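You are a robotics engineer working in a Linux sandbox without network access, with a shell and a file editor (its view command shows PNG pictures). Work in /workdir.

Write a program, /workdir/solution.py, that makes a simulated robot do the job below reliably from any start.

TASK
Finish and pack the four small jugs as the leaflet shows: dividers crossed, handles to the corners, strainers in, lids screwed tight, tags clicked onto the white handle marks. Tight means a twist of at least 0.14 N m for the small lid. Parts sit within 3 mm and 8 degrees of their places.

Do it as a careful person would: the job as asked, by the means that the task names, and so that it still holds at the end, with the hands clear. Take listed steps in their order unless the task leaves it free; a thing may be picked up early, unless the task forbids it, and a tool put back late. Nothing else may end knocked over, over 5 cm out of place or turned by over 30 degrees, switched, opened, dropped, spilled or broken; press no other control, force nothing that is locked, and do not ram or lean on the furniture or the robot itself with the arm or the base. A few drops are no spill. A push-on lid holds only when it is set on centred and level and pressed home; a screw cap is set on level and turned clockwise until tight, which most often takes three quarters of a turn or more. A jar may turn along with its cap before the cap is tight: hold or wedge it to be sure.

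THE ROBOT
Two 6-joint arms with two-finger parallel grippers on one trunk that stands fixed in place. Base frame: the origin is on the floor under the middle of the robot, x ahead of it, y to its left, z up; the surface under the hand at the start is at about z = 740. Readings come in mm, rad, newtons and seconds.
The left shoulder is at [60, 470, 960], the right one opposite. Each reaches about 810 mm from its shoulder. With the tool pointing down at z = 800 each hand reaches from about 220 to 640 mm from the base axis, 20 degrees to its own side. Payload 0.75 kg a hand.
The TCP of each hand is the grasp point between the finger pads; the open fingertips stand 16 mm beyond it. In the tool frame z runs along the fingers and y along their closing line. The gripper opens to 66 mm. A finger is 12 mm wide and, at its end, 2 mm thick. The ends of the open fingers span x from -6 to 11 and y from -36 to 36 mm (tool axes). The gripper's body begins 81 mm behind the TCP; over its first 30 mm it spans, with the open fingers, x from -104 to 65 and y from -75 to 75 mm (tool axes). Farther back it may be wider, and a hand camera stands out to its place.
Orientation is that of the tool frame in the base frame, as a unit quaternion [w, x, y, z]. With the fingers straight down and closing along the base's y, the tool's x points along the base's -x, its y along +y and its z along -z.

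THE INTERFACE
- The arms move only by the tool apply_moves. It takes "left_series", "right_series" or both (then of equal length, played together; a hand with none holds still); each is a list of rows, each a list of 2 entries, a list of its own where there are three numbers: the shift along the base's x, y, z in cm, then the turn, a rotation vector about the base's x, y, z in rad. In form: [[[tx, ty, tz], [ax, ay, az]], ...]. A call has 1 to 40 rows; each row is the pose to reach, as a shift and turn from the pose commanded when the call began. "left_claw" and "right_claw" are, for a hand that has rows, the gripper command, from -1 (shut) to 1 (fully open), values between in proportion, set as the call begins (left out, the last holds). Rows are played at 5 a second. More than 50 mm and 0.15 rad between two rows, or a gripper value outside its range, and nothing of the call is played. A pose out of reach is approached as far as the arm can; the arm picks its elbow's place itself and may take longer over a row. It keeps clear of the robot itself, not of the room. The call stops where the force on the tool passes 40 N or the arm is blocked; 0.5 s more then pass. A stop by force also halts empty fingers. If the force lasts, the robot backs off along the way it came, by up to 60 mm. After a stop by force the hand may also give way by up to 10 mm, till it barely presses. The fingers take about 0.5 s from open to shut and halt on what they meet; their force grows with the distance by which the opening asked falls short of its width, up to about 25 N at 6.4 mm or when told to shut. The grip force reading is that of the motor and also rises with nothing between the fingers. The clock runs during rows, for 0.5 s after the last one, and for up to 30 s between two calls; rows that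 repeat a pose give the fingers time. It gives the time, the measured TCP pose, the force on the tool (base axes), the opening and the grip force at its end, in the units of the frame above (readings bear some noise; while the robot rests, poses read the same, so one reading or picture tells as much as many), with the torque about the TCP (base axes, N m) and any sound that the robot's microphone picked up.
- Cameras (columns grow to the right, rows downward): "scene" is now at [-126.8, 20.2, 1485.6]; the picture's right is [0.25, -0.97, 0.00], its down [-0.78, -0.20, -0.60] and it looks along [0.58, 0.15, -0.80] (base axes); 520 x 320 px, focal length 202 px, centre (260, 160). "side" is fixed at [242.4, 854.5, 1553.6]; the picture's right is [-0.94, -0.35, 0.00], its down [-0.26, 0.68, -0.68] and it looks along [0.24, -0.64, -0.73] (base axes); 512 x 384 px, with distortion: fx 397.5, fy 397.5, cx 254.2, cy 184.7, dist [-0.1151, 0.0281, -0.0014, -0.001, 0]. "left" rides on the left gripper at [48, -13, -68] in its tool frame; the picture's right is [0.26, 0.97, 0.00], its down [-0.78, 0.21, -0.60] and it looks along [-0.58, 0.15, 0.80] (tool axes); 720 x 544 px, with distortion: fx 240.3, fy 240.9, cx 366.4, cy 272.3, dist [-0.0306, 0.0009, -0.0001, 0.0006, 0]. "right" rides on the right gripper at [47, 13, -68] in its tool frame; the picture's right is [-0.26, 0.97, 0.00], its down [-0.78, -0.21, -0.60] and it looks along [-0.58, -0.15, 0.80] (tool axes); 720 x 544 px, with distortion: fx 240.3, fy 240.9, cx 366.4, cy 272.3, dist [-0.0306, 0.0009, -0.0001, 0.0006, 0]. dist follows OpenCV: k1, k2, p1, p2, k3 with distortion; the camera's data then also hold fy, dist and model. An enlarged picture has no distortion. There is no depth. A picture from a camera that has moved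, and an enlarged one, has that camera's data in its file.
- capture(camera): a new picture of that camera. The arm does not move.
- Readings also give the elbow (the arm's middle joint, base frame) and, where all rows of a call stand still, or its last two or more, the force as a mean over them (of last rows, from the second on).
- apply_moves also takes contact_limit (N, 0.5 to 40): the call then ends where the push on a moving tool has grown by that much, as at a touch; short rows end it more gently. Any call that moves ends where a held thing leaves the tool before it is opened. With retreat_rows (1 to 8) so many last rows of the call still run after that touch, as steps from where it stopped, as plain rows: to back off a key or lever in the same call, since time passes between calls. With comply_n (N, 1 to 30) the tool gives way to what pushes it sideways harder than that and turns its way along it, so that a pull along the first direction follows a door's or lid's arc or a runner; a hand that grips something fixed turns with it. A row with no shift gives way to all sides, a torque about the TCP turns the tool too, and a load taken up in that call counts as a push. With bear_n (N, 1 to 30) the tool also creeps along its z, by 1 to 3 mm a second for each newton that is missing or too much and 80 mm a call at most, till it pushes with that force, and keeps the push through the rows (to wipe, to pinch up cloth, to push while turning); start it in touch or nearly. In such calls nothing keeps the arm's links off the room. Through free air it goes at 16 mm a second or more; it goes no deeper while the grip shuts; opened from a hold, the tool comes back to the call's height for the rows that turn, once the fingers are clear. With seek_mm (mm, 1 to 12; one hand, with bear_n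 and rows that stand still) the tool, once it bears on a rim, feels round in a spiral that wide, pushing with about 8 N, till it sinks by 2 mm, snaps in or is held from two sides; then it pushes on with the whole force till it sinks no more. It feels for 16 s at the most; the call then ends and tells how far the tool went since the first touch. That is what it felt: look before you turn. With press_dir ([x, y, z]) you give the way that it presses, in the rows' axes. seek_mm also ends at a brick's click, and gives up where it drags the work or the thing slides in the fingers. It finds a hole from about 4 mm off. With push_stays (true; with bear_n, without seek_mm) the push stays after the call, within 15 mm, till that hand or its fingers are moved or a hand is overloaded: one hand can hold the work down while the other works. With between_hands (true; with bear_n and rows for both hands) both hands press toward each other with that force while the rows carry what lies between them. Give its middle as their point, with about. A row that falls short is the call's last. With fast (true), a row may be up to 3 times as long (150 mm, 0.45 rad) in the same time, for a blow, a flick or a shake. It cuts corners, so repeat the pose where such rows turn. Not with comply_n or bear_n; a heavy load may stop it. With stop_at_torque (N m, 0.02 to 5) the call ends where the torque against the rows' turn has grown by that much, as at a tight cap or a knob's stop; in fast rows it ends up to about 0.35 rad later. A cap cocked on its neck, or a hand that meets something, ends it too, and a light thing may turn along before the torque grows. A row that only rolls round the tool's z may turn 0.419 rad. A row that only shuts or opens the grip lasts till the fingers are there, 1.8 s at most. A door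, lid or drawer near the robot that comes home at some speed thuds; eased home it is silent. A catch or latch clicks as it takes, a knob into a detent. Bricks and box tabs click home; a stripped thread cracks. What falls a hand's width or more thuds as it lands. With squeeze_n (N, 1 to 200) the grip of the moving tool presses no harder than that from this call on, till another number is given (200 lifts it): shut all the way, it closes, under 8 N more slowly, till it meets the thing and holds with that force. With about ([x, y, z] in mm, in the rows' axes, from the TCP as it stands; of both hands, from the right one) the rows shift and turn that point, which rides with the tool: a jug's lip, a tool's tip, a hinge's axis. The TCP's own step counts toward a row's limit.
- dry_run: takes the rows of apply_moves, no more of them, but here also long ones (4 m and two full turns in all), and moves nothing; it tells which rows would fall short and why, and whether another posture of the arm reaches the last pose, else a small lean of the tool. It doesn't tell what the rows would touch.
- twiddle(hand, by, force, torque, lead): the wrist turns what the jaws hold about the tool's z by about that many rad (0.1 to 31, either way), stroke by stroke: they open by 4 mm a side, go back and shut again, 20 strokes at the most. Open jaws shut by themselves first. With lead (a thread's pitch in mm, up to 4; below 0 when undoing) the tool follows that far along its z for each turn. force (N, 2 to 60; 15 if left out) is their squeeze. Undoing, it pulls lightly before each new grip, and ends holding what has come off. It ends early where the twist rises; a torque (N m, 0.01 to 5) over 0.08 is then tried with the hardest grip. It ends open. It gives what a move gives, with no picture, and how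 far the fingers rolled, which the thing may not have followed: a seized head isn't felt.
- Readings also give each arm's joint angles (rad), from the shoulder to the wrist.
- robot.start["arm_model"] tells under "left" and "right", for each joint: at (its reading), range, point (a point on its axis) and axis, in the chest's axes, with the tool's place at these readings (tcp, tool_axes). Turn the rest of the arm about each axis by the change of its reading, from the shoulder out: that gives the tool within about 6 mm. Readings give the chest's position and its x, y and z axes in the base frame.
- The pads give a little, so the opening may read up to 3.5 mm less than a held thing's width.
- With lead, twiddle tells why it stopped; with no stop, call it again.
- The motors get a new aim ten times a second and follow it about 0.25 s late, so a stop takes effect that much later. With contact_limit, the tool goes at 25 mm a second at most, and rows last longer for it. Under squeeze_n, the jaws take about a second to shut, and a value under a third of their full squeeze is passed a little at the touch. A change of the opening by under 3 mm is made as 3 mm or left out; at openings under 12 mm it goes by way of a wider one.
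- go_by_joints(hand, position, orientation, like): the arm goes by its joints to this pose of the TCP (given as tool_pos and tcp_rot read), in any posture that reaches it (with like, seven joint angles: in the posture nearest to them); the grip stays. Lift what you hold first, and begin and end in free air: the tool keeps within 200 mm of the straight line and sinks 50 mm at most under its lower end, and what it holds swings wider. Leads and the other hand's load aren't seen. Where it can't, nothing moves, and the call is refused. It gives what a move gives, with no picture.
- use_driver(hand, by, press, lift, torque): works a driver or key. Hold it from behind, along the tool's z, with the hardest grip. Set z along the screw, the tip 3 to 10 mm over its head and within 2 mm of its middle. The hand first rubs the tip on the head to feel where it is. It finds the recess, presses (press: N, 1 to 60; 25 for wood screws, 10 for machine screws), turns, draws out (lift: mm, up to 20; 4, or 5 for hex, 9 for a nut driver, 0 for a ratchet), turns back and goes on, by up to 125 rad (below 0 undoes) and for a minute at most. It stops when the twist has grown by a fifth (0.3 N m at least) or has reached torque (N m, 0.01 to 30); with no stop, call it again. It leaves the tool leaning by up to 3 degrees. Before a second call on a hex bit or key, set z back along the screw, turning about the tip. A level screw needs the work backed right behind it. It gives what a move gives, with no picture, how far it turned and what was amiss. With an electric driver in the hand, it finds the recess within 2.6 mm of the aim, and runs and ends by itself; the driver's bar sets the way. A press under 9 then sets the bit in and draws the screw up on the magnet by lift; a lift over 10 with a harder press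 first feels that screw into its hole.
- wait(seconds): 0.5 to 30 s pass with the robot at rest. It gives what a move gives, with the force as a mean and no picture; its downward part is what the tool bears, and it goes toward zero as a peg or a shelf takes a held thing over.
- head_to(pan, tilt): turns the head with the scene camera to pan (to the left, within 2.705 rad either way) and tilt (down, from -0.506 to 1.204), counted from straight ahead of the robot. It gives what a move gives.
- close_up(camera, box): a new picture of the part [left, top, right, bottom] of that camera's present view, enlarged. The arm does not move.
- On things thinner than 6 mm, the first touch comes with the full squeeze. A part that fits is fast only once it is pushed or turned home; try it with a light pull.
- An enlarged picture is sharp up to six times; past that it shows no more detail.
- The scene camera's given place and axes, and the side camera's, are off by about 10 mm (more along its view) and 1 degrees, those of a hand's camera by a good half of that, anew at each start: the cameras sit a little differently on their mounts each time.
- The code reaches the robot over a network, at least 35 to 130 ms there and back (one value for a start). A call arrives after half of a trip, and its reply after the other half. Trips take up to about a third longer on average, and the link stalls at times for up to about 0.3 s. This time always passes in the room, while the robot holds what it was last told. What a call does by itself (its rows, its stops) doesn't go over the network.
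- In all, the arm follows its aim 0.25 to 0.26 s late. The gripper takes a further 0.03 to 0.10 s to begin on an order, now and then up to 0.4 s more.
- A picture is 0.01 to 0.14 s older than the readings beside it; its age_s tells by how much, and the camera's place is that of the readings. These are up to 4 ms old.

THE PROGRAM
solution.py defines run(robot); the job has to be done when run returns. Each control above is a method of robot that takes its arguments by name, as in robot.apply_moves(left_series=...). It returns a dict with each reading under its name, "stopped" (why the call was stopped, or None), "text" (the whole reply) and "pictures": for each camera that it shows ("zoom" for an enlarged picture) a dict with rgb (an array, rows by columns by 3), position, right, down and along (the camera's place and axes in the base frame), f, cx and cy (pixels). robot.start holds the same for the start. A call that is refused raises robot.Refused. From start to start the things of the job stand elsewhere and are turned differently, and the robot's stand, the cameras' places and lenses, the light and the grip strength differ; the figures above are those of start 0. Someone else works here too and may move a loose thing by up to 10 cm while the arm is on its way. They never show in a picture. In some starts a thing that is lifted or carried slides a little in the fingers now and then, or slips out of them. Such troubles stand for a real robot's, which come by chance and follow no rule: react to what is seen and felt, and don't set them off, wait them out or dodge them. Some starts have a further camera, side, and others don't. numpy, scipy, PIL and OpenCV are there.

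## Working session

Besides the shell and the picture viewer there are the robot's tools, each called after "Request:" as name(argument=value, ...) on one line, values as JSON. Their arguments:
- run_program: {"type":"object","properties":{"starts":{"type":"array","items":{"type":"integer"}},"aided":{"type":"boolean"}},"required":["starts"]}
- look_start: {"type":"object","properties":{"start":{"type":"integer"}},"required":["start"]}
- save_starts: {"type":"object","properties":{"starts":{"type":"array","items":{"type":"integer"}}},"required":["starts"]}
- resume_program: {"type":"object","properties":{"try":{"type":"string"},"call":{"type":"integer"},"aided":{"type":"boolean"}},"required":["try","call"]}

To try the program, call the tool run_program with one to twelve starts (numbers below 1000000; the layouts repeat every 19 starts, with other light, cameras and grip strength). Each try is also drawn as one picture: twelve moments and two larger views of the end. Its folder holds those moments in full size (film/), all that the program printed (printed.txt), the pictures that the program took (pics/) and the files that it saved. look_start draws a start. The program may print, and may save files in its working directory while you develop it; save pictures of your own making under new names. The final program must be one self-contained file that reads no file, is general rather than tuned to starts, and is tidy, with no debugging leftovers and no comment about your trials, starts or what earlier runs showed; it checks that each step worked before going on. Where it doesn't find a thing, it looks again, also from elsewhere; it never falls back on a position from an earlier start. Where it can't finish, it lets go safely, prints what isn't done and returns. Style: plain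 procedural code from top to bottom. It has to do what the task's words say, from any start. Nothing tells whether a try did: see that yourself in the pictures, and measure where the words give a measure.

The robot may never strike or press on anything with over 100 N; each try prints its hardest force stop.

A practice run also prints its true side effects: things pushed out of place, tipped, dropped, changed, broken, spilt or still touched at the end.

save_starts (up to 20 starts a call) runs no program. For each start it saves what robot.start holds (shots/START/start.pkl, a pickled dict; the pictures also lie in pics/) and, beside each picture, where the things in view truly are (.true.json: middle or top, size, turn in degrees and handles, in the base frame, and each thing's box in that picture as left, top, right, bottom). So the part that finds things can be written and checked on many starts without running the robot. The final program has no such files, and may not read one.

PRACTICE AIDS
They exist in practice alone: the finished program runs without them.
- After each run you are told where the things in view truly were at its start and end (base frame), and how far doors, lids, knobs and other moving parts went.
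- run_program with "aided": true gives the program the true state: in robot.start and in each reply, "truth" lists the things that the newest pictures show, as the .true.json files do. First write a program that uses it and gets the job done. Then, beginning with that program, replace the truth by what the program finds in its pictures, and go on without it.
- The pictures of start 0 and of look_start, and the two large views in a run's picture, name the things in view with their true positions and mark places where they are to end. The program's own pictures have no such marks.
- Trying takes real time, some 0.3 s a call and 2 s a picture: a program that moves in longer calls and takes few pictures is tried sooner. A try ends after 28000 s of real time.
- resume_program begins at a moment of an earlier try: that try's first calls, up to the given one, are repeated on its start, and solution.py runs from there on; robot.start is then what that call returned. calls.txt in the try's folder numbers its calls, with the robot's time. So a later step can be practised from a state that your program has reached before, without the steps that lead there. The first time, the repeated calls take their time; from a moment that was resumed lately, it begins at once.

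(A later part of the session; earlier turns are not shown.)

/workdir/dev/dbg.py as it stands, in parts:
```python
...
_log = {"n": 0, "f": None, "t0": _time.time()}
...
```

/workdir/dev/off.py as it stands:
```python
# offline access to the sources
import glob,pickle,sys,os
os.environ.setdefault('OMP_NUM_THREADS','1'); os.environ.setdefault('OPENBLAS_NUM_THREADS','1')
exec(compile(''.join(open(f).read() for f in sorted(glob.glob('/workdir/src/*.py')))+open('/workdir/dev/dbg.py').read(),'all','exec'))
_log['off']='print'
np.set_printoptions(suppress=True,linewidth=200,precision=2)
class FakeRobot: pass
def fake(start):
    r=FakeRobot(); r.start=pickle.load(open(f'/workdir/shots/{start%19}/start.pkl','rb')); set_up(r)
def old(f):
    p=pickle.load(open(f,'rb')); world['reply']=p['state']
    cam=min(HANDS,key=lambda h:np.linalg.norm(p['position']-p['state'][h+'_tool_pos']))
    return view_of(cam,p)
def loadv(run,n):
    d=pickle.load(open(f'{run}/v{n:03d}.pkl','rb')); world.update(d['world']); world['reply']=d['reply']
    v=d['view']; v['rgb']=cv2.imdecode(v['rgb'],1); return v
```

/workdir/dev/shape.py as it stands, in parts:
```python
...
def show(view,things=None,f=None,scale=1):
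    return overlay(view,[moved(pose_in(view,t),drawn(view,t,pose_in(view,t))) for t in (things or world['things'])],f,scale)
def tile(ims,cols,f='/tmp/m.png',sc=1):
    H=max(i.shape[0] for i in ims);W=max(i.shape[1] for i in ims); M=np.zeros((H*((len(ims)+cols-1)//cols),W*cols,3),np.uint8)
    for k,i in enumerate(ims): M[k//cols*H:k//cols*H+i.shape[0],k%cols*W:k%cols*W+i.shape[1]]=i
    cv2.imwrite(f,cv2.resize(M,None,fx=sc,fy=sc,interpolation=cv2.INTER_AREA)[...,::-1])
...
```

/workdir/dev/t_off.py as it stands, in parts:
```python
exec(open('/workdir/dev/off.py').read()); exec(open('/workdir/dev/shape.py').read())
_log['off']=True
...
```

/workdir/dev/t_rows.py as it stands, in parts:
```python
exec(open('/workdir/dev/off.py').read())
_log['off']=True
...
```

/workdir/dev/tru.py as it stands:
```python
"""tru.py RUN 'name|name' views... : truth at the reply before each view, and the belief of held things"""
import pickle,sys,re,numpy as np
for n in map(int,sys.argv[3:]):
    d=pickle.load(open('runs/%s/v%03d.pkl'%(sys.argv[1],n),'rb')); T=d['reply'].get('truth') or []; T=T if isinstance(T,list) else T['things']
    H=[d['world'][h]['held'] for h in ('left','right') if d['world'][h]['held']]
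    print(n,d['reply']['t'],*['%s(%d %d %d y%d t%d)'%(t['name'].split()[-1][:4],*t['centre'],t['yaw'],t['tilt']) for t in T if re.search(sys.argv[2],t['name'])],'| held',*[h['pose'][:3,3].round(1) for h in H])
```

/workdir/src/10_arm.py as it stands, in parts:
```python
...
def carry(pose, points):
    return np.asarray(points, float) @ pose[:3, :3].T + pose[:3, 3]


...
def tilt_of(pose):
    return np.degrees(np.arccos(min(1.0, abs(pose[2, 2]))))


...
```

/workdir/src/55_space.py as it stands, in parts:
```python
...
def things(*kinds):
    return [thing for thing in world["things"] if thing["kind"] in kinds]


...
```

Request:
run_program(starts=[19,21,22,23,25,27,34,37], aided=true)

```text
start 19: the program ran to its end; ended at 483 s after 321 calls; force stops 0; side effects: fin divider is still touched; picture: runs/055_start19/film.png
truly, at the start (base frame, mm): display carton middle [489.0, 194.0, 790.0], turned -90.0 degrees; card divider middle [535.0, -90.0, 785.0], turned -90.0 degrees; card divider middle [618.0, -72.0, 785.0], turned -99.0 degrees; small jug middle [383.0, 412.0, 826.0], turned -2.0 degrees; tea strainer middle [404.0, 26.0, 767.0], turned -86.0 degrees; small jug middle [353.0, 533.0, 826.0], turned -5.0 degrees; tea strainer middle [407.0, -57.0, 767.0], turned -103.0 degrees; small jug middle [566.0, 418.0, 826.0], turned 19.0 degrees; tea strainer middle [412.0, -131.0, 767.0], turned -92.0 degrees; small jug middle [632.0, 583.0, 826.0], turned -9.0 degrees; tea strainer middle [515.0, -258.0, 767.0], turned -88.0 degrees; small lid middle [311.0, 36.0, 756.0], turned 38.0 degrees; clip tag middle [460.0, -14.0, 780.0], turned -90.0 degrees; small lid middle [311.0, -52.0, 756.0], turned 32.0 degrees; clip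 tag middle [460.0, -68.0, 780.0], turned -90.0 degrees; small lid middle [312.0, -141.0, 756.0], turned 43.0 degrees
truly, at the end (base frame, mm): display carton middle [463.0, 212.0, 790.0], turned -87.0 degrees; card divider middle [509.0, 215.0, 791.0], turned -84.0 degrees; card divider middle [406.0, 251.0, 1000.0], turned 147.0 degrees; small jug middle [383.0, 412.0, 826.0], turned -2.0 degrees; tea strainer middle [404.0, 26.0, 767.0], turned -86.0 degrees; small jug middle [353.0, 533.0, 826.0], turned -5.0 degrees; tea strainer middle [407.0, -57.0, 767.0], turned -103.0 degrees; small jug middle [566.0, 418.0, 826.0], turned 19.0 degrees; tea strainer middle [412.0, -131.0, 767.0], turned -92.0 degrees; small jug middle [632.0, 583.0, 826.0], turned -9.0 degrees; tea strainer middle [515.0, -258.0, 767.0], turned -88.0 degrees; small lid middle [311.0, 36.0, 756.0], turned 38.0 degrees; clip tag middle [460.0, -14.0, 780.0], turned -90.0 degrees; small lid middle [311.0, -52.0, 756.0], turned 32.0 degrees; clip tag middle [460.0, -68.0, 780.0], turned -90.0 degrees; small lid middle [312.0, -141.0, 756.0], turned 43.0 degrees
Trouble: a divider does not go down into the carton
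Trouble: a divider does not go down into the carton
Trouble: the left hand is not where it has to be
STOPPED at 3 cross divider three tries have failed
Trouble: the left hand finds no free way

start 21: the program ran to its end; ended at 462 s after 318 calls; force stops 0; side effects: fin divider is still touched; picture: runs/055_start21/film.png
truly, at the start (base frame, mm): display carton middle [505.0, 190.0, 790.0], turned -92.0 degrees; card divider middle [526.0, -91.0, 785.0], turned -87.0 degrees; card divider middle [630.0, -88.0, 785.0], turned -91.0 degrees; small jug middle [359.0, 419.0, 826.0], turned 8.0 degrees; tea strainer middle [315.0, 152.0, 767.0], turned -55.0 degrees; small jug middle [355.0, 577.0, 826.0], turned 2.0 degrees; tea strainer middle [398.0, -61.0, 767.0], turned -93.0 degrees; small jug middle [576.0, 440.0, 826.0], turned -13.0 degrees; tea strainer middle [397.0, -140.0, 767.0], turned -92.0 degrees; small jug middle [595.0, 586.0, 826.0], turned -12.0 degrees; tea strainer middle [397.0, -211.0, 767.0], turned -90.0 degrees; small lid middle [311.0, 36.0, 756.0], turned 38.0 degrees; clip tag middle [460.0, -14.0, 780.0], turned -90.0 degrees; small lid middle [311.0, -52.0, 756.0], turned 32.0 degrees; clip tag middle [460.0, -68.0, 780.0], turned -90.0 degrees; small lid middle [312.0, -141.0, 756.0], turned 43.0 degrees
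truly, at the end (base frame, mm): display carton middle [449.0, 231.0, 790.0], turned -89.0 degrees; card divider middle [463.0, 231.0, 793.0], turned -88.0 degrees; card divider middle [453.0, 221.0, 956.0], turned -1.0 degrees; small jug middle [365.0, 412.0, 826.0], turned -15.0 degrees; tea strainer middle [303.0, 153.0, 767.0], turned -54.0 degrees; small jug middle [355.0, 577.0, 826.0], turned 2.0 degrees; tea strainer middle [398.0, -61.0, 767.0], turned -93.0 degrees; small jug middle [576.0, 440.0, 826.0], turned -13.0 degrees; tea strainer middle [397.0, -140.0, 767.0], turned -92.0 degrees; small jug middle [595.0, 586.0, 826.0], turned -12.0 degrees; tea strainer middle [397.0, -211.0, 767.0], turned -90.0 degrees; small lid middle [311.0, 36.0, 756.0], turned 38.0 degrees; clip tag middle [460.0, -14.0, 780.0], turned -90.0 degrees; small lid middle [311.0, -52.0, 756.0], turned 32.0 degrees; clip tag middle [460.0, -68.0, 780.0], turned -90.0 degrees; small lid middle [312.0, -141.0, 756.0], turned 43.0 degrees
Trouble: the left hand is not where it has to be
Trouble: a divider does not go down into the carton
Trouble: a divider does not go down into the carton
STOPPED at 3 cross divider three tries have failed
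Trouble: the left hand finds no free way

start 22: the program ran to its end; ended at 1653 s after 1129 calls; force stops 0; side effects: none; picture: runs/055_start22/film.png
truly, at the start (base frame, mm): display carton middle [460.0, 210.0, 790.0], turned -90.0 degrees; card divider middle [529.0, -101.0, 785.0], turned -90.0 degrees; card divider middle [613.0, -116.0, 785.0], turned -88.0 degrees; small jug middle [370.0, 423.0, 826.0], turned 26.0 degrees; tea strainer middle [396.0, 16.0, 767.0], turned -94.0 degrees; small jug middle [367.0, 585.0, 826.0], turned 28.0 degrees; tea strainer middle [397.0, -68.0, 767.0], turned -90.0 degrees; small jug middle [589.0, 409.0, 826.0], turned -14.0 degrees; tea strainer middle [407.0, -137.0, 767.0], turned -91.0 degrees; small jug middle [594.0, 576.0, 826.0], turned -26.0 degrees; tea strainer middle [401.0, -197.0, 767.0], turned -91.0 degrees; small lid middle [311.0, 36.0, 756.0], turned 38.0 degrees; clip tag middle [460.0, -14.0, 780.0], turned -90.0 degrees; small lid middle [311.0, -52.0, 756.0], turned 32.0 degrees; clip tag middle [460.0, -68.0, 780.0], turned -90.0 degrees; small lid middle [312.0, -141.0, 756.0], turned 43.0 degrees
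truly, at the end (base frame, mm): display carton middle [451.0, 216.0, 790.0], turned -90.0 degrees; card divider middle [451.0, 217.0, 789.0], turned -90.0 degrees; card divider middle [450.0, 218.0, 789.0], turned -3.0 degrees; small jug middle [517.0, 148.0, 830.0], turned 134.0 degrees; tea strainer middle [504.0, 163.0, 876.0], turned -170.0 degrees; small jug middle [521.0, 283.0, 830.0], turned -136.0 degrees; tea strainer middle [507.0, 270.0, 876.0], turned -137.0 degrees; small jug middle [382.0, 148.0, 830.0], turned 47.0 degrees; tea strainer middle [395.0, 163.0, 876.0], turned -45.0 degrees; small jug middle [382.0, 285.0, 830.0], turned -49.0 degrees; tea strainer middle [396.0, 270.0, 876.0], turned -81.0 degrees; small lid middle [511.0, 274.0, 920.0], turned -136.0 degrees; clip tag middle [361.0, 309.0, 889.0], turned -49.0 degrees; small lid middle [508.0, 158.0, 920.0], turned 133.0 degrees; clip tag middle [360.0, 124.0, 889.0], turned 44.0 degrees; small lid middle [390.0, 157.0, 920.0], turned 46.0 degrees
done 1648

start 23: the program ran to its end; ended at 1580 s after 1092 calls; force stops 0; side effects: none; picture: runs/055_start23/film.png
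truly, at the start (base frame, mm): display carton middle [473.0, 220.0, 790.0], turned -90.0 degrees; card divider middle [525.0, -91.0, 785.0], turned -90.0 degrees; card divider middle [607.0, -92.0, 785.0], turned -94.0 degrees; small jug middle [337.0, 416.0, 826.0], turned -10.0 degrees; tea strainer middle [397.0, 20.0, 767.0], turned -90.0 degrees; small jug middle [336.0, 530.0, 826.0], turned 1.0 degrees; tea strainer middle [397.0, -55.0, 767.0], turned -86.0 degrees; small jug middle [528.0, 442.0, 826.0], turned -18.0 degrees; tea strainer middle [397.0, -141.0, 767.0], turned -95.0 degrees; small jug middle [554.0, 622.0, 826.0], turned 24.0 degrees; tea strainer middle [404.0, -219.0, 767.0], turned -76.0 degrees; small lid middle [311.0, 36.0, 756.0], turned 38.0 degrees; clip tag middle [460.0, -14.0, 780.0], turned -90.0 degrees; small lid middle [311.0, -52.0, 756.0], turned 32.0 degrees; clip tag middle [460.0, -68.0, 780.0], turned -90.0 degrees; small lid middle [312.0, -141.0, 756.0], turned 43.0 degrees
truly, at the end (base frame, mm): display carton middle [461.0, 230.0, 790.0], turned -91.0 degrees; card divider middle [460.0, 228.0, 789.0], turned -86.0 degrees; card divider middle [460.0, 228.0, 789.0], turned -3.0 degrees; small jug middle [396.0, 298.0, 830.0], turned -51.0 degrees; tea strainer middle [516.0, 175.0, 876.0], turned -166.0 degrees; small jug middle [391.0, 164.0, 830.0], turned 45.0 degrees; tea strainer middle [502.0, 269.0, 876.0], turned -135.0 degrees; small jug middle [530.0, 161.0, 830.0], turned 134.0 degrees; tea strainer middle [405.0, 178.0, 876.0], turned 162.0 degrees; small jug middle [517.0, 284.0, 830.0], turned -137.0 degrees; tea strainer middle [409.0, 282.0, 876.0], turned -97.0 degrees; small lid middle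 [507.0, 275.0, 920.0], turned -138.0 degrees; clip tag middle [377.0, 322.0, 889.0], turned -51.0 degrees; small lid middle [520.0, 170.0, 920.0], turned 135.0 degrees; clip tag middle [369.0, 142.0, 889.0], turned 44.0 degrees; small lid middle [401.0, 173.0, 920.0], turned 45.0 degrees
Trouble: a tag does not click
Trouble: the left hand could not take a tag
Trouble: the left hand could not take a tag
STOPPED at 19 tag 3 three tries have failed

start 25: the program ran to its end; ended at 1807 s after 1247 calls; force stops 0; side effects: none; picture: runs/055_start25/film.png
truly, at the start (base frame, mm): display carton middle [460.0, 210.0, 790.0], turned -90.0 degrees; card divider middle [519.0, -78.0, 785.0], turned -93.0 degrees; card divider middle [608.0, -102.0, 785.0], turned -86.0 degrees; small jug middle [354.0, 442.0, 826.0], turned -7.0 degrees; tea strainer middle [403.0, 16.0, 767.0], turned -90.0 degrees; small jug middle [352.0, 592.0, 826.0], turned 36.0 degrees; tea strainer middle [397.0, -57.0, 767.0], turned -90.0 degrees; small jug middle [548.0, 436.0, 826.0], turned 29.0 degrees; tea strainer middle [406.0, -129.0, 767.0], turned -66.0 degrees; small jug middle [599.0, 605.0, 826.0], turned 5.0 degrees; tea strainer middle [401.0, -216.0, 767.0], turned -104.0 degrees; small lid middle [311.0, 36.0, 756.0], turned 38.0 degrees; clip tag middle [460.0, -14.0, 780.0], turned -90.0 degrees; small lid middle [311.0, -52.0, 756.0], turned 32.0 degrees; clip tag middle [460.0, -68.0, 780.0], turned -90.0 degrees; small lid middle [312.0, -141.0, 756.0], turned 43.0 degrees
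truly, at the end (base frame, mm): display carton middle [455.0, 215.0, 790.0], turned -91.0 degrees; card divider middle [454.0, 214.0, 789.0], turned -91.0 degrees; card divider middle [454.0, 214.0, 789.0], turned -1.0 degrees; small jug middle [387.0, 148.0, 830.0], turned 44.0 degrees; tea strainer middle [507.0, 163.0, 876.0], turned -136.0 degrees; small jug middle [524.0, 283.0, 830.0], turned -137.0 degrees; tea strainer middle [508.0, 269.0, 876.0], turned -135.0 degrees; small jug middle [521.0, 148.0, 830.0], turned 134.0 degrees; tea strainer middle [401.0, 161.0, 876.0], turned -142.0 degrees; small jug middle [388.0, 285.0, 830.0], turned -46.0 degrees; tea strainer middle [403.0, 271.0, 876.0], turned -92.0 degrees; small lid middle [515.0, 274.0, 920.0], turned -137.0 degrees; clip tag middle [366.0, 307.0, 889.0], turned -47.0 degrees; small lid middle [511.0, 157.0, 920.0], turned 134.0 degrees; clip tag middle [364.0, 126.0, 889.0], turned 42.0 degrees; small lid middle [397.0, 157.0, 920.0], turned 44.0 degrees
done 1803

start 27: the program ran to its end; ended at 424 s after 297 calls; force stops 0; side effects: fin divider is still touched; picture: runs/055_start27/film.png
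truly, at the start (base frame, mm): display carton middle [460.0, 210.0, 790.0], turned -90.0 degrees; card divider middle [523.0, -109.0, 785.0], turned -89.0 degrees; card divider middle [600.0, -90.0, 785.0], turned -90.0 degrees; small jug middle [354.0, 425.0, 826.0], turned 0.0 degrees; tea strainer middle [398.0, 13.0, 767.0], turned -86.0 degrees; small jug middle [353.0, 601.0, 826.0], turned 32.0 degrees; tea strainer middle [399.0, -70.0, 767.0], turned -83.0 degrees; small jug middle [557.0, 422.0, 826.0], turned 12.0 degrees; tea strainer middle [397.0, -134.0, 767.0], turned -90.0 degrees; small jug middle [611.0, 566.0, 826.0], turned -22.0 degrees; tea strainer middle [407.0, -213.0, 767.0], turned -82.0 degrees; small lid middle [311.0, 36.0, 756.0], turned 38.0 degrees; clip tag middle [460.0, -14.0, 780.0], turned -90.0 degrees; small lid middle [311.0, -52.0, 756.0], turned 32.0 degrees; clip tag middle [460.0, -68.0, 780.0], turned -90.0 degrees; small lid middle [312.0, -141.0, 756.0], turned 43.0 degrees
truly, at the end (base frame, mm): display carton middle [419.0, 209.0, 790.0], turned -85.0 degrees; card divider middle [430.0, 210.0, 793.0], turned -84.0 degrees; card divider middle [419.0, 218.0, 918.0], turned 2.0 degrees; small jug middle [354.0, 425.0, 826.0], turned 0.0 degrees; tea strainer middle [398.0, 13.0, 767.0], turned -86.0 degrees; small jug middle [353.0, 601.0, 826.0], turned 32.0 degrees; tea strainer middle [399.0, -70.0, 767.0], turned -83.0 degrees; small jug middle [557.0, 422.0, 826.0], turned 12.0 degrees; tea strainer middle [397.0, -134.0, 767.0], turned -90.0 degrees; small jug middle [611.0, 566.0, 826.0], turned -22.0 degrees; tea strainer middle [407.0, -213.0, 767.0], turned -82.0 degrees; small lid middle [311.0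, 36.0, 756.0], turned 38.0 degrees; clip tag middle [460.0, -14.0, 780.0], turned -90.0 degrees; small lid middle [311.0, -52.0, 756.0], turned 32.0 degrees; clip tag middle [460.0, -68.0, 780.0], turned -90.0 degrees; small lid middle [312.0, -141.0, 756.0], turned 43.0 degrees
Trouble: a divider does not go down into the carton
Trouble: the carton is not to be seen
Trouble: a divider does not go down into the carton
STOPPED at 3 cross divider three tries have failed
Trouble: the left hand finds no free way

start 34: the program ran to its end; ended at 1894 s after 1228 calls; force stops 0; side effects: none; picture: runs/055_start34/film.png
truly, at the start (base frame, mm): display carton middle [460.0, 210.0, 790.0], turned -90.0 degrees; card divider middle [520.0, -97.0, 785.0], turned -91.0 degrees; card divider middle [597.0, -102.0, 785.0], turned -89.0 degrees; small jug middle [351.0, 426.0, 826.0], turned -8.0 degrees; tea strainer middle [404.0, 22.0, 767.0], turned -98.0 degrees; small jug middle [367.0, 608.0, 826.0], turned 15.0 degrees; tea strainer middle [403.0, -64.0, 767.0], turned -95.0 degrees; small jug middle [618.0, 423.0, 826.0], turned -18.0 degrees; tea strainer middle [397.0, -134.0, 767.0], turned -90.0 degrees; small jug middle [571.0, 616.0, 826.0], turned -32.0 degrees; tea strainer middle [405.0, -207.0, 767.0], turned -100.0 degrees; small lid middle [311.0, 36.0, 756.0], turned 38.0 degrees; clip tag middle [460.0, -14.0, 780.0], turned -90.0 degrees; small lid middle [311.0, -52.0, 756.0], turned 32.0 degrees; clip tag middle [460.0, -68.0, 780.0], turned -90.0 degrees; small lid middle [312.0, -141.0, 756.0], turned 43.0 degrees
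truly, at the end (base frame, mm): display carton middle [459.0, 217.0, 790.0], turned -91.0 degrees; card divider middle [460.0, 217.0, 789.0], turned -91.0 degrees; card divider middle [460.0, 218.0, 789.0], turned 0.0 degrees; small jug middle [391.0, 148.0, 830.0], turned 46.0 degrees; tea strainer middle [512.0, 164.0, 876.0], turned -26.0 degrees; small jug middle [529.0, 283.0, 830.0], turned -140.0 degrees; tea strainer middle [513.0, 270.0, 876.0], turned -143.0 degrees; small jug middle [393.0, 286.0, 830.0], turned -50.0 degrees; tea strainer middle [404.0, 162.0, 876.0], turned 44.0 degrees; small jug middle [525.0, 148.0, 830.0], turned 133.0 degrees; tea strainer middle [406.0, 270.0, 876.0], turned -89.0 degrees; small lid middle [519.0, 274.0, 920.0], turned -140.0 degrees; clip tag middle [373.0, 310.0, 889.0], turned -49.0 degrees; small lid middle [516.0, 157.0, 920.0], turned 133.0 degrees; clip tag middle [368.0, 126.0, 889.0], turned 44.0 degrees; small lid middle [400.0, 158.0, 920.0], turned 46.0 degrees
Trouble: not found: jug
done 1889

start 37: the program ran to its end; ended at 491 s after 272 calls; force stops 0; side effects: none; picture: runs/055_start37/film.png
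truly, at the start (base frame, mm): display carton middle [500.0, 217.0, 790.0], turned -90.0 degrees; card divider middle [529.0, -49.0, 785.0], turned -88.0 degrees; card divider middle [600.0, -90.0, 785.0], turned -90.0 degrees; small jug middle [342.0, 422.0, 826.0], turned -10.0 degrees; tea strainer middle [334.0, 134.0, 767.0], turned -91.0 degrees; small jug middle [370.0, 574.0, 826.0], turned 1.0 degrees; tea strainer middle [410.0, -40.0, 767.0], turned -94.0 degrees; small jug middle [603.0, 430.0, 826.0], turned -11.0 degrees; tea strainer middle [407.0, -146.0, 767.0], turned -85.0 degrees; small jug middle [658.0, 567.0, 826.0], turned -10.0 degrees; tea strainer middle [408.0, -240.0, 767.0], turned -88.0 degrees; small lid middle [311.0, 36.0, 756.0], turned 38.0 degrees; clip tag middle [460.0, -14.0, 780.0], turned -90.0 degrees; small lid middle [311.0, -52.0, 756.0], turned 32.0 degrees; clip tag middle [460.0, -68.0, 780.0], turned -90.0 degrees; small lid middle [312.0, -141.0, 756.0], turned 43.0 degrees
truly, at the end (base frame, mm): display carton middle [500.0, 217.0, 790.0], turned -90.0 degrees; card divider middle [529.0, -49.0, 785.0], turned -88.0 degrees; card divider middle [600.0, -90.0, 785.0], turned -90.0 degrees; small jug middle [342.0, 422.0, 826.0], turned -10.0 degrees; tea strainer middle [334.0, 134.0, 767.0], turned -91.0 degrees; small jug middle [370.0, 574.0, 826.0], turned 1.0 degrees; tea strainer middle [410.0, -40.0, 767.0], turned -94.0 degrees; small jug middle [603.0, 430.0, 826.0], turned -11.0 degrees; tea strainer middle [407.0, -146.0, 767.0], turned -85.0 degrees; small jug middle [658.0, 567.0, 826.0], turned -10.0 degrees; tea strainer middle [408.0, -240.0, 767.0], turned -88.0 degrees; small lid middle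 [311.0, 36.0, 756.0], turned 38.0 degrees; clip tag middle [460.0, -14.0, 780.0], turned -90.0 degrees; small lid middle [311.0, -52.0, 756.0], turned 32.0 degrees; clip tag middle [460.0, -68.0, 780.0], turned -90.0 degrees; small lid middle [312.0, -141.0, 756.0], turned 43.0 degrees
Trouble: not found: jug
Trouble: not found: jug
Trouble: not found: jug
STOPPED at 0 finding the parts three tries have failed
```

```bash
cd /workdir; cat lg2.sh; for r in 19 21 27; do echo "== $r"; awk '/ STEP /{st=$3} st>=1 && st<=3' runs/055_start$r/log.txt | grep -a " STEP \| PULLED\| PAST\| LEFT\| OFF\|TROUBLE\| hold \| match carton\| match divider" | cut -c1-150 | head -42; done
```

```text
#!/bin/bash
sed -n "/${2:-.}/,${5:-\$}p" runs/$1/log.txt | grep -v -E "^[0-9.]+ (${3:-fit|search|servo|route}) " | sed 's/  */ /g; s/\[ /[/g; s/ \]/]/g; s/np.float64//g' | sed -E 's/ lag \[[^]]*\]//; s/play left //; s/\{\} at //' | cut -c1-${4:-230}
== 19
66.3 STEP 1 carton within reach real 308 cpu 65 MB 446
100.2 match carton [488.06 191.77 742.76] -1.00 0.06 by [-0.13 -0.29 -0.07 -0.   -0.06  0.02] found 1.00 1.00
101.8 match carton [488.21 191.57 742.59] -0.99 0.08 by [ 0.15 -0.2  -0.17 -0.02 -0.08  0.01] found 1.00 1.00
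115.8 match carton [461.42 210.16 742.52] -0.71 0.07 by [ 0.2   0.74 -0.07 -0.01 -0.07 -0.09] found 1.00 1.00
115.8 PULLED [ 1.81  1.61 -0.31  0.    0.    0.31] -9.37
115.8 STEP 2 divider real 329 cpu 67 MB 446
120.3 match divider [533.03 -90.5  741.45] -90.60 0.03 by [ 1.12  4.13  0.12 -0.01 -0.02  0.02] found 0.97 0.97
122.0 match divider [533.54 -90.19 741.8 ] -90.62 0.04 by [ 0.51  0.32  0.35 -0.02 -0.03 -0.02] found 1.00 1.00
135.8 hold divider pose [340.01  33.5  885.28] -89.30 tilt 0.86 found 0.95
139.1 match divider [338.27  30.87 886.49] -89.50 1.57 by [ 1.01 -0.35  0.89  2.09  0.59 -0.19] found 0.95 0.95
140.9 match divider [338.5   30.12 887.07] -89.50 1.30 by [ 0.19 -0.71  0.38 -0.2  -0.21  0.  ] found 0.94 0.94
158.5 hold divider pose [462.17 201.95 878.44] -90.62 tilt 5.51 found 0.89
158.5 match carton [461.69 210.16 742.69] -0.77 0.11 by [ 0.27  0.    0.17 -0.1   0.01 -0.06] found 1.00 1.00
166.4 PAST -6.50
166.4 match carton [462.2  215.72 742.52] -0.99 0.13 by [ 0.42 -0.94 -0.16 -0.13  0.02 -0.22] found 1.00 1.00
166.4 PAST -0.95
179.1 hold divider pose [463.11 216.13 745.8 ] -90.19 tilt 0.52 found 0.97
179.1 LEFT -1.38 [ 0.92  0.41 -0.72  0.22  0.46  0.8 ]
184.1 match carton [462.02 216.22 742.62] -0.96 0.13 by [-0.17  0.5   0.09 -0.13  0.    0.02] found 1.00 1.00
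184.1 match divider [463.47 215.93 746.74] -90.19 0.04 by [ 0.53 -0.69  0.12  0.01 -0.04 -0.02] found 0.93 0.93
184.1 OFF divider [0.26 1.45 0.12] 0.78
184.1 STEP 3 cross divider real 373 cpu 71 MB 446
210.6 hold cross divider pose [340.27  27.89 883.02] -90.44 tilt 1.03 found 0.83
252.6 hold cross divider pose [466.54 219.13 876.07] -2.25 tilt 4.46 found 0.63
252.6 match carton [461.62 216.24 742.65] -0.99 0.07 by [-0.41  0.02  0.03 -0.03 -0.07 -0.03] found 0.92 0.92
261.4 PAST -5.92
261.4 match carton [451.81 216.81 742.56] -0.36 0.10 by [-3.89  0.47 -0.09 -0.   -0.1   0.63] found 0.97 0.97
261.4 PAST 3.88
269.2 hold cross divider pose [458.04 218.34 806.97] -3.46 tilt 3.06 found 0.72
269.2 LEFT 52.89 [ 6.23  1.53 60.41  2.11  2.22 -3.13]
273.7 hold cross divider pose [453.06 218.06 877.15] -0.97 tilt 5.17 found 0.71
273.7 match carton [454.63 217.6  742.51] -0.46 0.09 by [ 2.81  0.79 -0.05 -0.03 -0.09 -0.1 ] found 0.98 0.98
283.2 PAST -6.97
283.2 match carton [454.93 217.2  742.58] -0.45 0.10 by [ 7.28 -0.46  0.07 -0.01 -0.1   0.01] found 0.98 0.98
283.2 PAST -7.29
291.0 hold cross divider pose [463.17 216.79 806.91] -1.11 tilt 0.90 found 0.73
291.0 LEFT 58.03 [ 8.24 -0.41 60.33  0.37  0.82 -0.65]
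295.3 hold cross divider pose [468.58 218.43 890.34] 1.97 tilt 14.66 found 0.77
295.3 match carton [450.4  217.51 742.47] -0.46 0.07 by [-4.53  0.31 -0.11 -0.01 -0.07 -0.01] found 0.96 0.96
298.2 hold cross divider pose [458.54 216.31 877.41] 0.02 tilt 7.21 found 0.71
298.2 match carton [450.39 217.33 742.59] -0.53 0.07 by [-0.01 -0.18  0.11 -0.04 -0.06 -0.07] found 0.95 0.95
306.1 PAST -6.56
== 21
65.6 STEP 1 carton within reach real 309 cpu 65 MB 450
99.2 match carton [500.49 188.76 738.8 ] -2.75 0.18 by [-0.29 -0.01 -0.42 -0.18 -0.   -0.05] found 1.00 1.00
100.9 match carton [500.27 188.97 738.83] -2.75 0.00 by [-0.22  0.21  0.02  0.    0.    0.  ] found 0.99 0.99
115.2 match carton [479.54 223.55 739.34] -2.74 0.13 by [ 0.52 -0.08  0.51 -0.13 -0.    0.08] found 0.98 0.98
115.2 PULLED [ 0.27 -2.46  0.12  0.   -0.   -0.04] -2.33
117.9 match carton [479.27 223.58 739.47] -2.73 0.11 by [-0.27  0.03  0.13 -0.11  0.01  0.01] found 1.00 1.00
119.6 match carton [477.89 223.86 739.24] -2.78 0.03 by [-1.38  0.28 -0.22 -0.03  0.01 -0.05] found 0.97 0.97
132.7 match carton [479.62 227.36 739.42] -2.18 0.05 by [ 1.28  0.42  0.18 -0.03  0.04  0.1 ] found 0.97 0.97
132.7 PULLED [ 4.08 -3.12  0.08  0.    0.    0.55] -4.12
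132.7 STEP 2 divider real 341 cpu 68 MB 450
137.0 match divider [521.23 -92.56 739.17] -87.24 0.04 by [ 0.25  0.31 -0.05 -0.01  0.04 -0.08] found 0.99 0.99
138.5 match divider [521.35 -92.67 739.09] -87.22 0.03 by [ 0.11 -0.11 -0.08 -0.    0.03  0.02] found 1.00 1.00
151.4 hold divider pose [338.71  30.92 884.31] -89.58 tilt 1.07 found 0.95
155.9 match divider [338.62  32.   887.8 ] -89.55 0.76 by [-0.04  0.1   1.4   0.19  0.07  0.05] found 0.92 0.92
157.4 match divider [338.91  31.43 888.75] -89.55 0.79 by [ 0.15 -0.78  0.39 -0.21 -0.06  0.01] found 0.93 0.93
176.3 hold divider pose [479.17 219.05 877.66] -92.12 tilt 5.22 found 0.90
176.3 match carton [479.36 226.46 739.21] -2.23 0.08 by [-0.26 -0.9  -0.21 -0.08  0.01 -0.04] found 0.99 0.99
185.1 PAST -5.17
185.1 match carton [481.76 231.27 739.4 ] -1.83 0.11 by [ 2.2  -0.36  0.19 -0.11  0.01  0.4 ] found 0.99 0.99
185.1 PAST -0.32
201.9 hold divider pose [485.42 231.07 744.02] -91.84 tilt 0.58 found 0.87
201.9 LEFT -0.50 [ 3.66 -0.19  0.62 -0.57 -0.12 -0.01]
208.1 match carton [483.57 232.05 739.21] -1.16 0.10 by [ 1.81  0.79 -0.19 -0.1   0.    0.67] found 1.00 1.00
208.1 match divider [484.51 231.77 743.44] -91.81 0.05 by [-2.73 -0.13  0.23 -0.    0.05 -0.64] found 0.93 0.93
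208.1 OFF divider [0.26 0.94 0.23] -0.65
208.1 STEP 3 cross divider real 387 cpu 72 MB 450
232.9 hold cross divider pose [334.76  28.45 882.32] -90.03 tilt 1.05 found 0.98
266.7 hold cross divider pose [486.02 232.09 873.06] -1.58 tilt 2.64 found 0.79
266.7 match carton [483.91 232.04 739.36] -1.22 0.11 by [ 0.34 -0.02  0.15 -0.01  0.11 -0.05] found 1.00 1.00
275.6 PAST -6.02
275.6 match carton [475.85 231.96 739.51] -0.59 0.17 by [-2.04 -0.21  0.15  0.01  0.17  0.63] found 0.97 0.97
275.6 PAST 2.00
284.6 hold cross divider pose [477.15 229.68 793.43] -0.84 tilt 2.45 found 0.78
284.6 LEFT 49.23 [ 1.3  -2.28 49.92 -0.3  -2.43 -0.26]
288.9 hold cross divider pose [483.34 229.7  875.23] -0.26 tilt 4.75 found 0.90
288.9 match carton [475.85 231.96 739.51] -0.59 0.00 by [0. 0. 0. 0. 0. 0.] found 0.00 0.23
296.4 match carton [475.54 229.94 739.14] 0.61 0.08 by [-0.31 -2.02 -0.37 -0.    0.08  1.2 ] found 0.70 0.68
296.4 TROUBLE the left hand is not where it has to be
307.6 hold cross divider pose [482.36 233.87 877.88] 2.22 tilt 7.43 found 0.74
307.6 match carton [475.85 229.5  739.32] 0.50 0.13 by [ 0.3  -0.43  0.19 -0.    0.13 -0.11] found 0.85 0.82
318.7 PAST -8.30
318.7 match carton [467.51 227.89 739.45] -0.91 0.15 by [-0.04 -1.54  0.13 -0.    0.15 -1.41] found 0.94 0.94
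== 27
143.2 STEP 1 carton within reach real 352 cpu 71 MB 450
143.2 STEP 2 divider real 352 cpu 71 MB 450
149.8 match divider [ 526.4  -108.98  737.15] -89.20 0.04 by [-0.33  0.38 -0.   -0.01  0.04 -0.34] found 0.99 0.99
151.3 match divider [ 526.39 -109.31  737.07] -89.19 0.03 by [-0.01 -0.33 -0.08  0.    0.03  0.01] found 1.00 1.00
164.0 hold divider pose [338.25  30.71 883.98] -89.35 tilt 1.11 found 1.00
168.7 match divider [339.13  29.66 884.94] -89.33 1.09 by [-0.19 -2.02 -1.14  1.99  0.24  0.08] found 0.74 0.69
170.4 match divider [337.84  29.46 885.89] -89.33 1.46 by [-1.21 -0.58  0.04 -0.39  1.09  0.01] found 0.87 0.88
187.4 hold divider pose [462.36 202.   877.06] -88.98 tilt 5.01 found 0.86
187.4 match carton [462.37 207.94 737.93] 0.32 0.07 by [ 0.68  0.01 -0.14  0.07  0.01 -0.05] found 1.00 1.00
194.6 PAST -5.72
194.6 match carton [462.25 213.66 738.14] 0.32 0.09 by [-0.09 -0.    0.21  0.09  0.01  0.01] found 1.00 1.00
194.6 PAST -0.04
207.0 hold divider pose [463.2  212.65 741.6 ] -89.15 tilt 0.88 found 0.94
207.0 LEFT -1.42 [ 0.95 -1.   -0.54  0.54  0.7   0.53]
211.8 match carton [462.52 213.13 738.24] 0.48 0.07 by [ 0.26 -0.52  0.09  0.07  0.01  0.16] found 1.00 1.00
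211.8 match divider [463.26 211.95 743.11] -89.12 0.06 by [-0.2  -0.19  0.88  0.05  0.01 -0.13] found 0.92 0.92
211.8 OFF divider [1.19 0.74 0.88] 0.39
211.8 STEP 3 cross divider real 392 cpu 76 MB 450
236.7 hold cross divider pose [335.37  29.91 884.52] -89.17 tilt 1.08 found 0.99
269.5 hold cross divider pose [468.93 215.5  874.08] 0.97 tilt 3.96 found 0.77
269.5 match carton [462.51 213.61 738.  ] 0.36 0.04 by [-0.01  0.48 -0.23 -0.    0.04 -0.12] found 1.00 1.00
277.7 PAST -6.27
277.7 match carton [456.24 213.74 737.97] 1.10 0.07 by [-0.    0.17 -0.03  0.    0.07  0.73] found 1.00 1.00
277.7 PAST -0.01
284.8 hold cross divider pose [458.76 214.83 793.2 ] 0.78 tilt 1.31 found 0.87
284.8 LEFT 50.45 [ 2.52  1.09 51.24  1.29  0.25 -0.32]
288.9 hold cross divider pose [463.94 211.4  876.64] 0.99 tilt 6.03 found 0.77
288.9 match carton [456.31 211.39 737.78] 1.75 0.04 by [ 0.07 -2.35 -0.19 -0.    0.04  0.66] found 1.00 1.00
297.1 PAST -6.79
297.1 match carton [449.51 211.77 738.08] 2.74 0.06 by [-0.02  0.59  0.3  -0.01  0.06  0.98] found 0.98 0.98
297.1 PAST -0.05
306.4 hold cross divider pose [451.17 209.81 787.85] 2.21 tilt 0.35 found 0.88
306.4 LEFT 45.01 [ 1.66 -1.97 45.78  0.15 -0.32 -0.53]
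310.3 hold cross divider pose [454.68 210.55 874.04] 3.20 tilt 5.66 found 0.77
310.3 match carton [449.51 211.77 738.08] 2.74 0.00 by [0. 0. 0. 0. 0. 0.] found 0.00 0.24
320.8 match carton [450.54 206.82 737.88] 3.65 0.08 by [ 1.03 -4.95 -0.2  -0.01  0.08  0.91] found 0.66 0.66
327.1 hold cross divider pose [457.76 210.91 873.61] 3.59 tilt 4.12 found 0.75
327.1 match carton [450.52 207.11 737.83] 3.62 0.04 by [-0.02  0.28 -0.05 -0.    0.04 -0.02] found 1.00 1.00
333.7 hold cross divider pose [458.61 207.1  855.36] 3.15 tilt 4.20 found 0.77
333.7 LEFT 102.00 [  8.09  -0.01 113.54  -1.1   -4.05  -0.52]
335.1 TROUBLE a divider does not go down into the carton
340.6 hold cross divider pose [457.86 205.54 874.26] 3.47 tilt 4.92 found 0.78
```

```bash
cd /workdir && for r in 19 21 27; do echo "== $r"; awk '/ STEP /{st=$3} st==3' runs/055_start$r/log.txt | awk '/ view /{v=$3} / hold cross| PAST| LEFT/{printf "%s:v%s ", $2,v}' | cut -c1-200; echo; done; awk '$1>277 && $1<285' runs/055_start27/log.txt | grep -a " play " | sed -E 's/ lag \[[^]]*\]//; s/play left //; s/\{\} at //; s/  */ /g' | cut -c1-110
```

```text
== 19
hold:v33 hold:v38 PAST:v39 PAST:v40 hold:v42 LEFT:v42 hold:v43 PAST:v44 PAST:v45 hold:v47 LEFT:v47 hold:v48 hold:v50 PAST:v51 PAST:v52 hold:v54 LEFT:v54 hold:v55 hold:v57 PAST:v58 PAST:v59 hold:v61 LE

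== 21
hold:v36 hold:v39 PAST:v40 PAST:v41 hold:v43 LEFT:v43 hold:v44 hold:v48 PAST:v49 PAST:v50 hold:v52 LEFT:v52 hold:v53 PAST:v54 PAST:v55 hold:v57 LEFT:v57 hold:v58 hold:v60 PAST:v61 PAST:v62 hold:v64 LE

== 27
hold:v46 hold:v49 PAST:v50 PAST:v51 hold:v53 LEFT:v53 hold:v54 PAST:v55 PAST:v56 hold:v58 LEFT:v58 hold:v59 hold:v63 hold:v65 LEFT:v65 hold:v66 PAST:v67 hold:v69 PAST:v70 PAST:v71 hold:v73 LEFT:v73 ho

277.7 2 [391. 213.17 918.05] F [6.5, -5.7, 0.7] M [0.16, 0.06, -0.06] gap 1.90 33.50 
279.1 3 [392.31 211.84 915.05] F [-5.3, 5.1, 0.4] M [-0.08, -0.2, -0.05] gap 1.90 33.10 
280.2 3 [398.59 212.08 909.09] F [-5.7, 4.5, 0.8] M [0.0, -0.18, -0.02] gap 1.90 33.20 
281.7 4 [399.14 212.08 896.88] F [0.8, -0.9, 3.8] M [0.07, 0.23, 0.03] gap 1.90 33.60 
282.9 3 [398.89 213.51 883.09] F [2.0, 0.1, 3.6] M [0.09, 0.2, 0.03] gap 1.90 32.90 
284.1 3 [399.61 211.94 877.58] F [-4.0, 2.9, 18.4] M [0.27, 0.37, 0.08] gap 1.90 32.90 
284.8 1 [399.46 211.92 877.32] F [-1.4, 2.2, 4.9] M [0.1, -0.26, -0.01] gap 1.90 33.10 
```

```bash
cd /workdir && python - <<'E'
exec(open('/workdir/dev/off.py').read()); exec(open('/workdir/dev/shape.py').read())
_log['off']=True
ims=[]
for run,n in (('055_start19',41),('055_start21',42),('055_start27',52),('055_start19',42),('055_start21',43),('055_start27',53)):
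    v=loadv('runs/'+run,n); im=show(v,things('divider','cross divider')); cv2.putText(im,run[4:]+' %d'%n,(5,25),0,.8,(255,255,0),2); ims.append(im)
tile(ims,3,sc=.8)
E
for a in "19 40 41 42 43" "21 41 42 43 44" "27 51 52 53 54"; do set -- $a; r=$1; shift; python dev/tru.py 055_start$r 'carton|divider' $@; done
```

```text
40 261.4 cart(452 219 790 y-90 t0) divi(454 219 789 y-89 t0) divi(445 218 882 y1 t169) | held [454.9 217.  841.6]
41 264.2 cart(451 219 790 y-90 t0) divi(453 219 789 y-89 t0) divi(449 217 871 y2 t174) | held [451.5 215.8 829.8]
42 269.2 cart(456 219 790 y-90 t0) divi(468 219 789 y-93 t0) divi(457 218 857 y2 t161) | held [454.8 215.4 800. ]
43 273.7 cart(455 219 790 y-90 t0) divi(468 220 789 y-93 t0) divi(452 219 928 y6 t154) | held [459.4 217.6 878. ]
41 275.6 cart(480 234 790 y-90 t0) divi(480 234 789 y-91 t0) divi(473 234 882 y0 t172) | held [477.  232.5 838.7]
42 278.4 cart(479 234 790 y-90 t0) divi(479 234 789 y-91 t0) divi(477 232 870 y0 t177) | held [475.4 230.5 825.8]
43 284.6 cart(481 234 790 y-90 t0) divi(481 233 789 y-91 t0) divi(480 232 837 y0 t175) | held [478.9 229.5 793.3]
44 288.9 cart(487 233 871 y-90 t3) divi(487 232 870 y-90 t3) divi(484 232 918 y0 t174) | held [483.1 230.4 874.8]
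51 277.7 cart(449 216 790 y-89 t0) divi(449 215 789 y-89 t0) divi(442 216 886 y0 t171) | held [455.3 214.2 838.1]
52 280.2 cart(448 215 790 y-89 t0) divi(448 215 789 y-89 t0) divi(446 216 872 y1 t176) | held [455.9 213.5 823.9]
53 284.8 cart(448 215 790 y-89 t0) divi(449 214 789 y-89 t0) divi(447 215 841 y1 t176) | held [457.2 212.8 792.5]
54 288.9 cart(455 213 790 y-89 t0) divi(457 213 789 y-89 t0) divi(448 215 923 y1 t170) | held [464.2 212.8 876.4]
```

View /tmp/m.png

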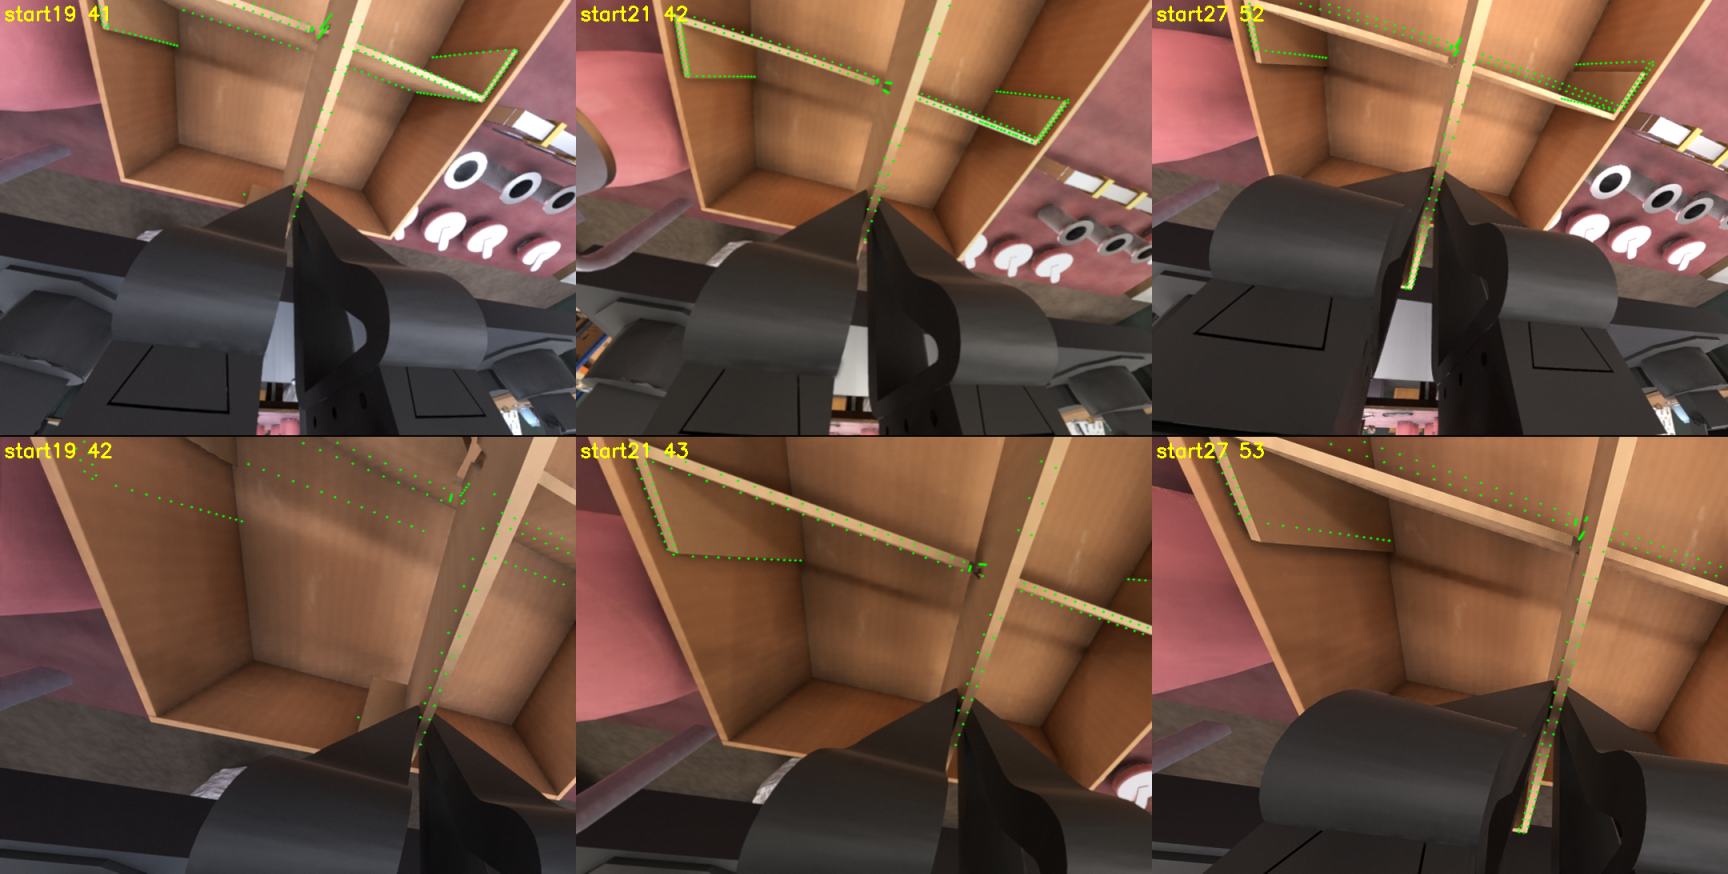

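```bash
cd /workdir && cat > dev/t_div.py <<'E'
import pickle,sys,numpy as np
exec(open('/workdir/dev/off.py').read()); _log['off']=True
for run in sys.argv[1:]:
    st=0; out={2:[],3:[]}; n=0; last=None
    for l in open(f'runs/{run}/log.txt',errors='ignore'):
        w=l.split()
        if len(w)>2 and w[1]=='STEP': st=int(w[2])
        if len(w)>2 and w[1]=='PICK' and st in(2,3) and w[2]=='left': out[st].append('g%s l%s'%(l.split('[')[1].split()[0].split('.')[0],l.split('lean')[1].split()[0][:-3]))
        if len(w)>2 and w[1]=='view' and st in (2,3) and len(out[st])<9:
            n=int(w[2]); d=pickle.load(open(f'runs/{run}/v{n:03d}.pkl','rb')); W=d['world']; h=W['left']['held']
            d2=pickle.load(open(f'runs/{run}/v{n+1:03d}.pkl','rb'))
            T=d2['reply'].get('truth') or []; T=T if isinstance(T,list) else T['things']; T=[t for t in T if 'divider' in t['name']]
            if h and T:
                t=min(T,key=lambda t:np.linalg.norm(np.array(t['centre'])-carry(h['pose'],(0,0,45))))
                out[st].append('%d:%.0f/%d'%(n,tilt_of(h['pose']),min(t['tilt'],180-t['tilt'])))
    print(run,'grip',d['reply']['left_gripper_force'],' '.join(out[2]),' || ',' '.join(out[3]))
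E
python dev/t_div.py 055_start{19,21,27,22,23,25,34} 053_start{1,2,7,9,14,16,17,18}
```

```text
055_start19 grip 32.4 g-53 l0 24:5/7 25:6/6 26:5/1 27:0/0 28:0/0  ||  g-53 l0 g-78 l0 38:4/10 39:4/11 40:5/6 41:0/19 42:1/0 43:5/26 44:5/26
055_start21 grip 33.1 g-53 l0 27:5/5 28:5/5 29:5/0 30:0/0 31:1/0  ||  g-53 l0 39:3/6 40:3/8 41:5/3 42:0/5 43:1/3 44:5/6 45:5/6 46:5/11
055_start27 grip 32.9 g-53 l0 37:5/6 38:5/6 39:5/1 40:0/1 41:0/0  ||  g-53 l0 49:4/8 50:4/9 51:5/4 52:0/4 53:0/0 54:5/10 55:6/9 56:5/4
055_start22 grip 0.0 g-53 l0 21:5/5 22:5/5 23:5/0 24:0/0 25:0/0  ||  g-53 l0 33:4/5 34:5/5 35:5/1 36:0/0 37:0/0
055_start23 grip 0.0 g-53 l0 24:5/5 25:5/5 26:5/0 27:0/0 28:0/0  ||  g-53 l0 36:4/4 37:5/4 38:5/0 39:0/0 40:0/0
055_start25 grip 0.0 g-53 l0 21:6/5 22:5/4 23:5/1 24:0/1 25:0/0  ||  g-53 l0 33:4/4 34:5/4 35:5/1 36:0/0 37:0/0
055_start34 grip 0.0 g-53 l0 76:5/5 77:5/5 78:5/0 79:0/0 80:0/0  ||  g-53 l0 94:4/7 95:7/5 96:5/1 97:0/0 98:1/0
053_start1 grip 0.0 g-53 l0 24:5/6 25:5/5 26:5/0 27:0/0 28:0/0  ||  g-53 l0 36:4/7 37:4/8 38:5/2 39:0/0 40:1/0
053_start2 grip 0.1 g-53 l0 24:5/5 25:5/5 26:5/0 27:0/1 28:1/0  ||  g-53 l0 36:4/7 37:5/7 38:5/2 39:0/0 40:1/0
053_start7 grip 0.1 g-53 l0 21:5/5 22:5/5 23:5/0 24:0/0 25:0/0  ||  g-53 l0 33:3/4 34:4/5 35:5/1 36:0/0 37:0/0
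053_start9 grip 0.0 g-53 l0 24:5/4 25:5/4 26:5/1 27:0/0 28:0/0  ||  g-53 l0 36:4/3 37:6/4 38:5/2 39:0/0 40:1/0
053_start14 grip 0.0 g-53 l0 40:5/5 41:5/5 42:5/0 43:0/0 44:1/0  ||  g-53 l0 52:4/3 53:5/3 54:5/2 55:0/1 56:0/0
053_start16 grip 0.0 g-53 l0 40:5/5 41:5/5 42:5/0 43:0/0 44:1/0  ||  g-53 l0 52:4/6 53:4/7 54:5/2 55:0/0 56:0/0 g31 l0 61:0/0
053_start17 grip 0.0 g-53 l0 37:5/5 38:5/5 39:5/0 40:0/0 41:0/0  ||  g-53 l0 49:3/3 50:3/6 51:5/2 52:0/1 53:1/0
053_start18 grip 0.1 g-53 l0 21:5/5 22:5/5 23:5/0 24:0/0 25:1/0  ||  g-53 l0 33:4/5 34:6/5 35:5/1 36:0/0 37:0/0
```

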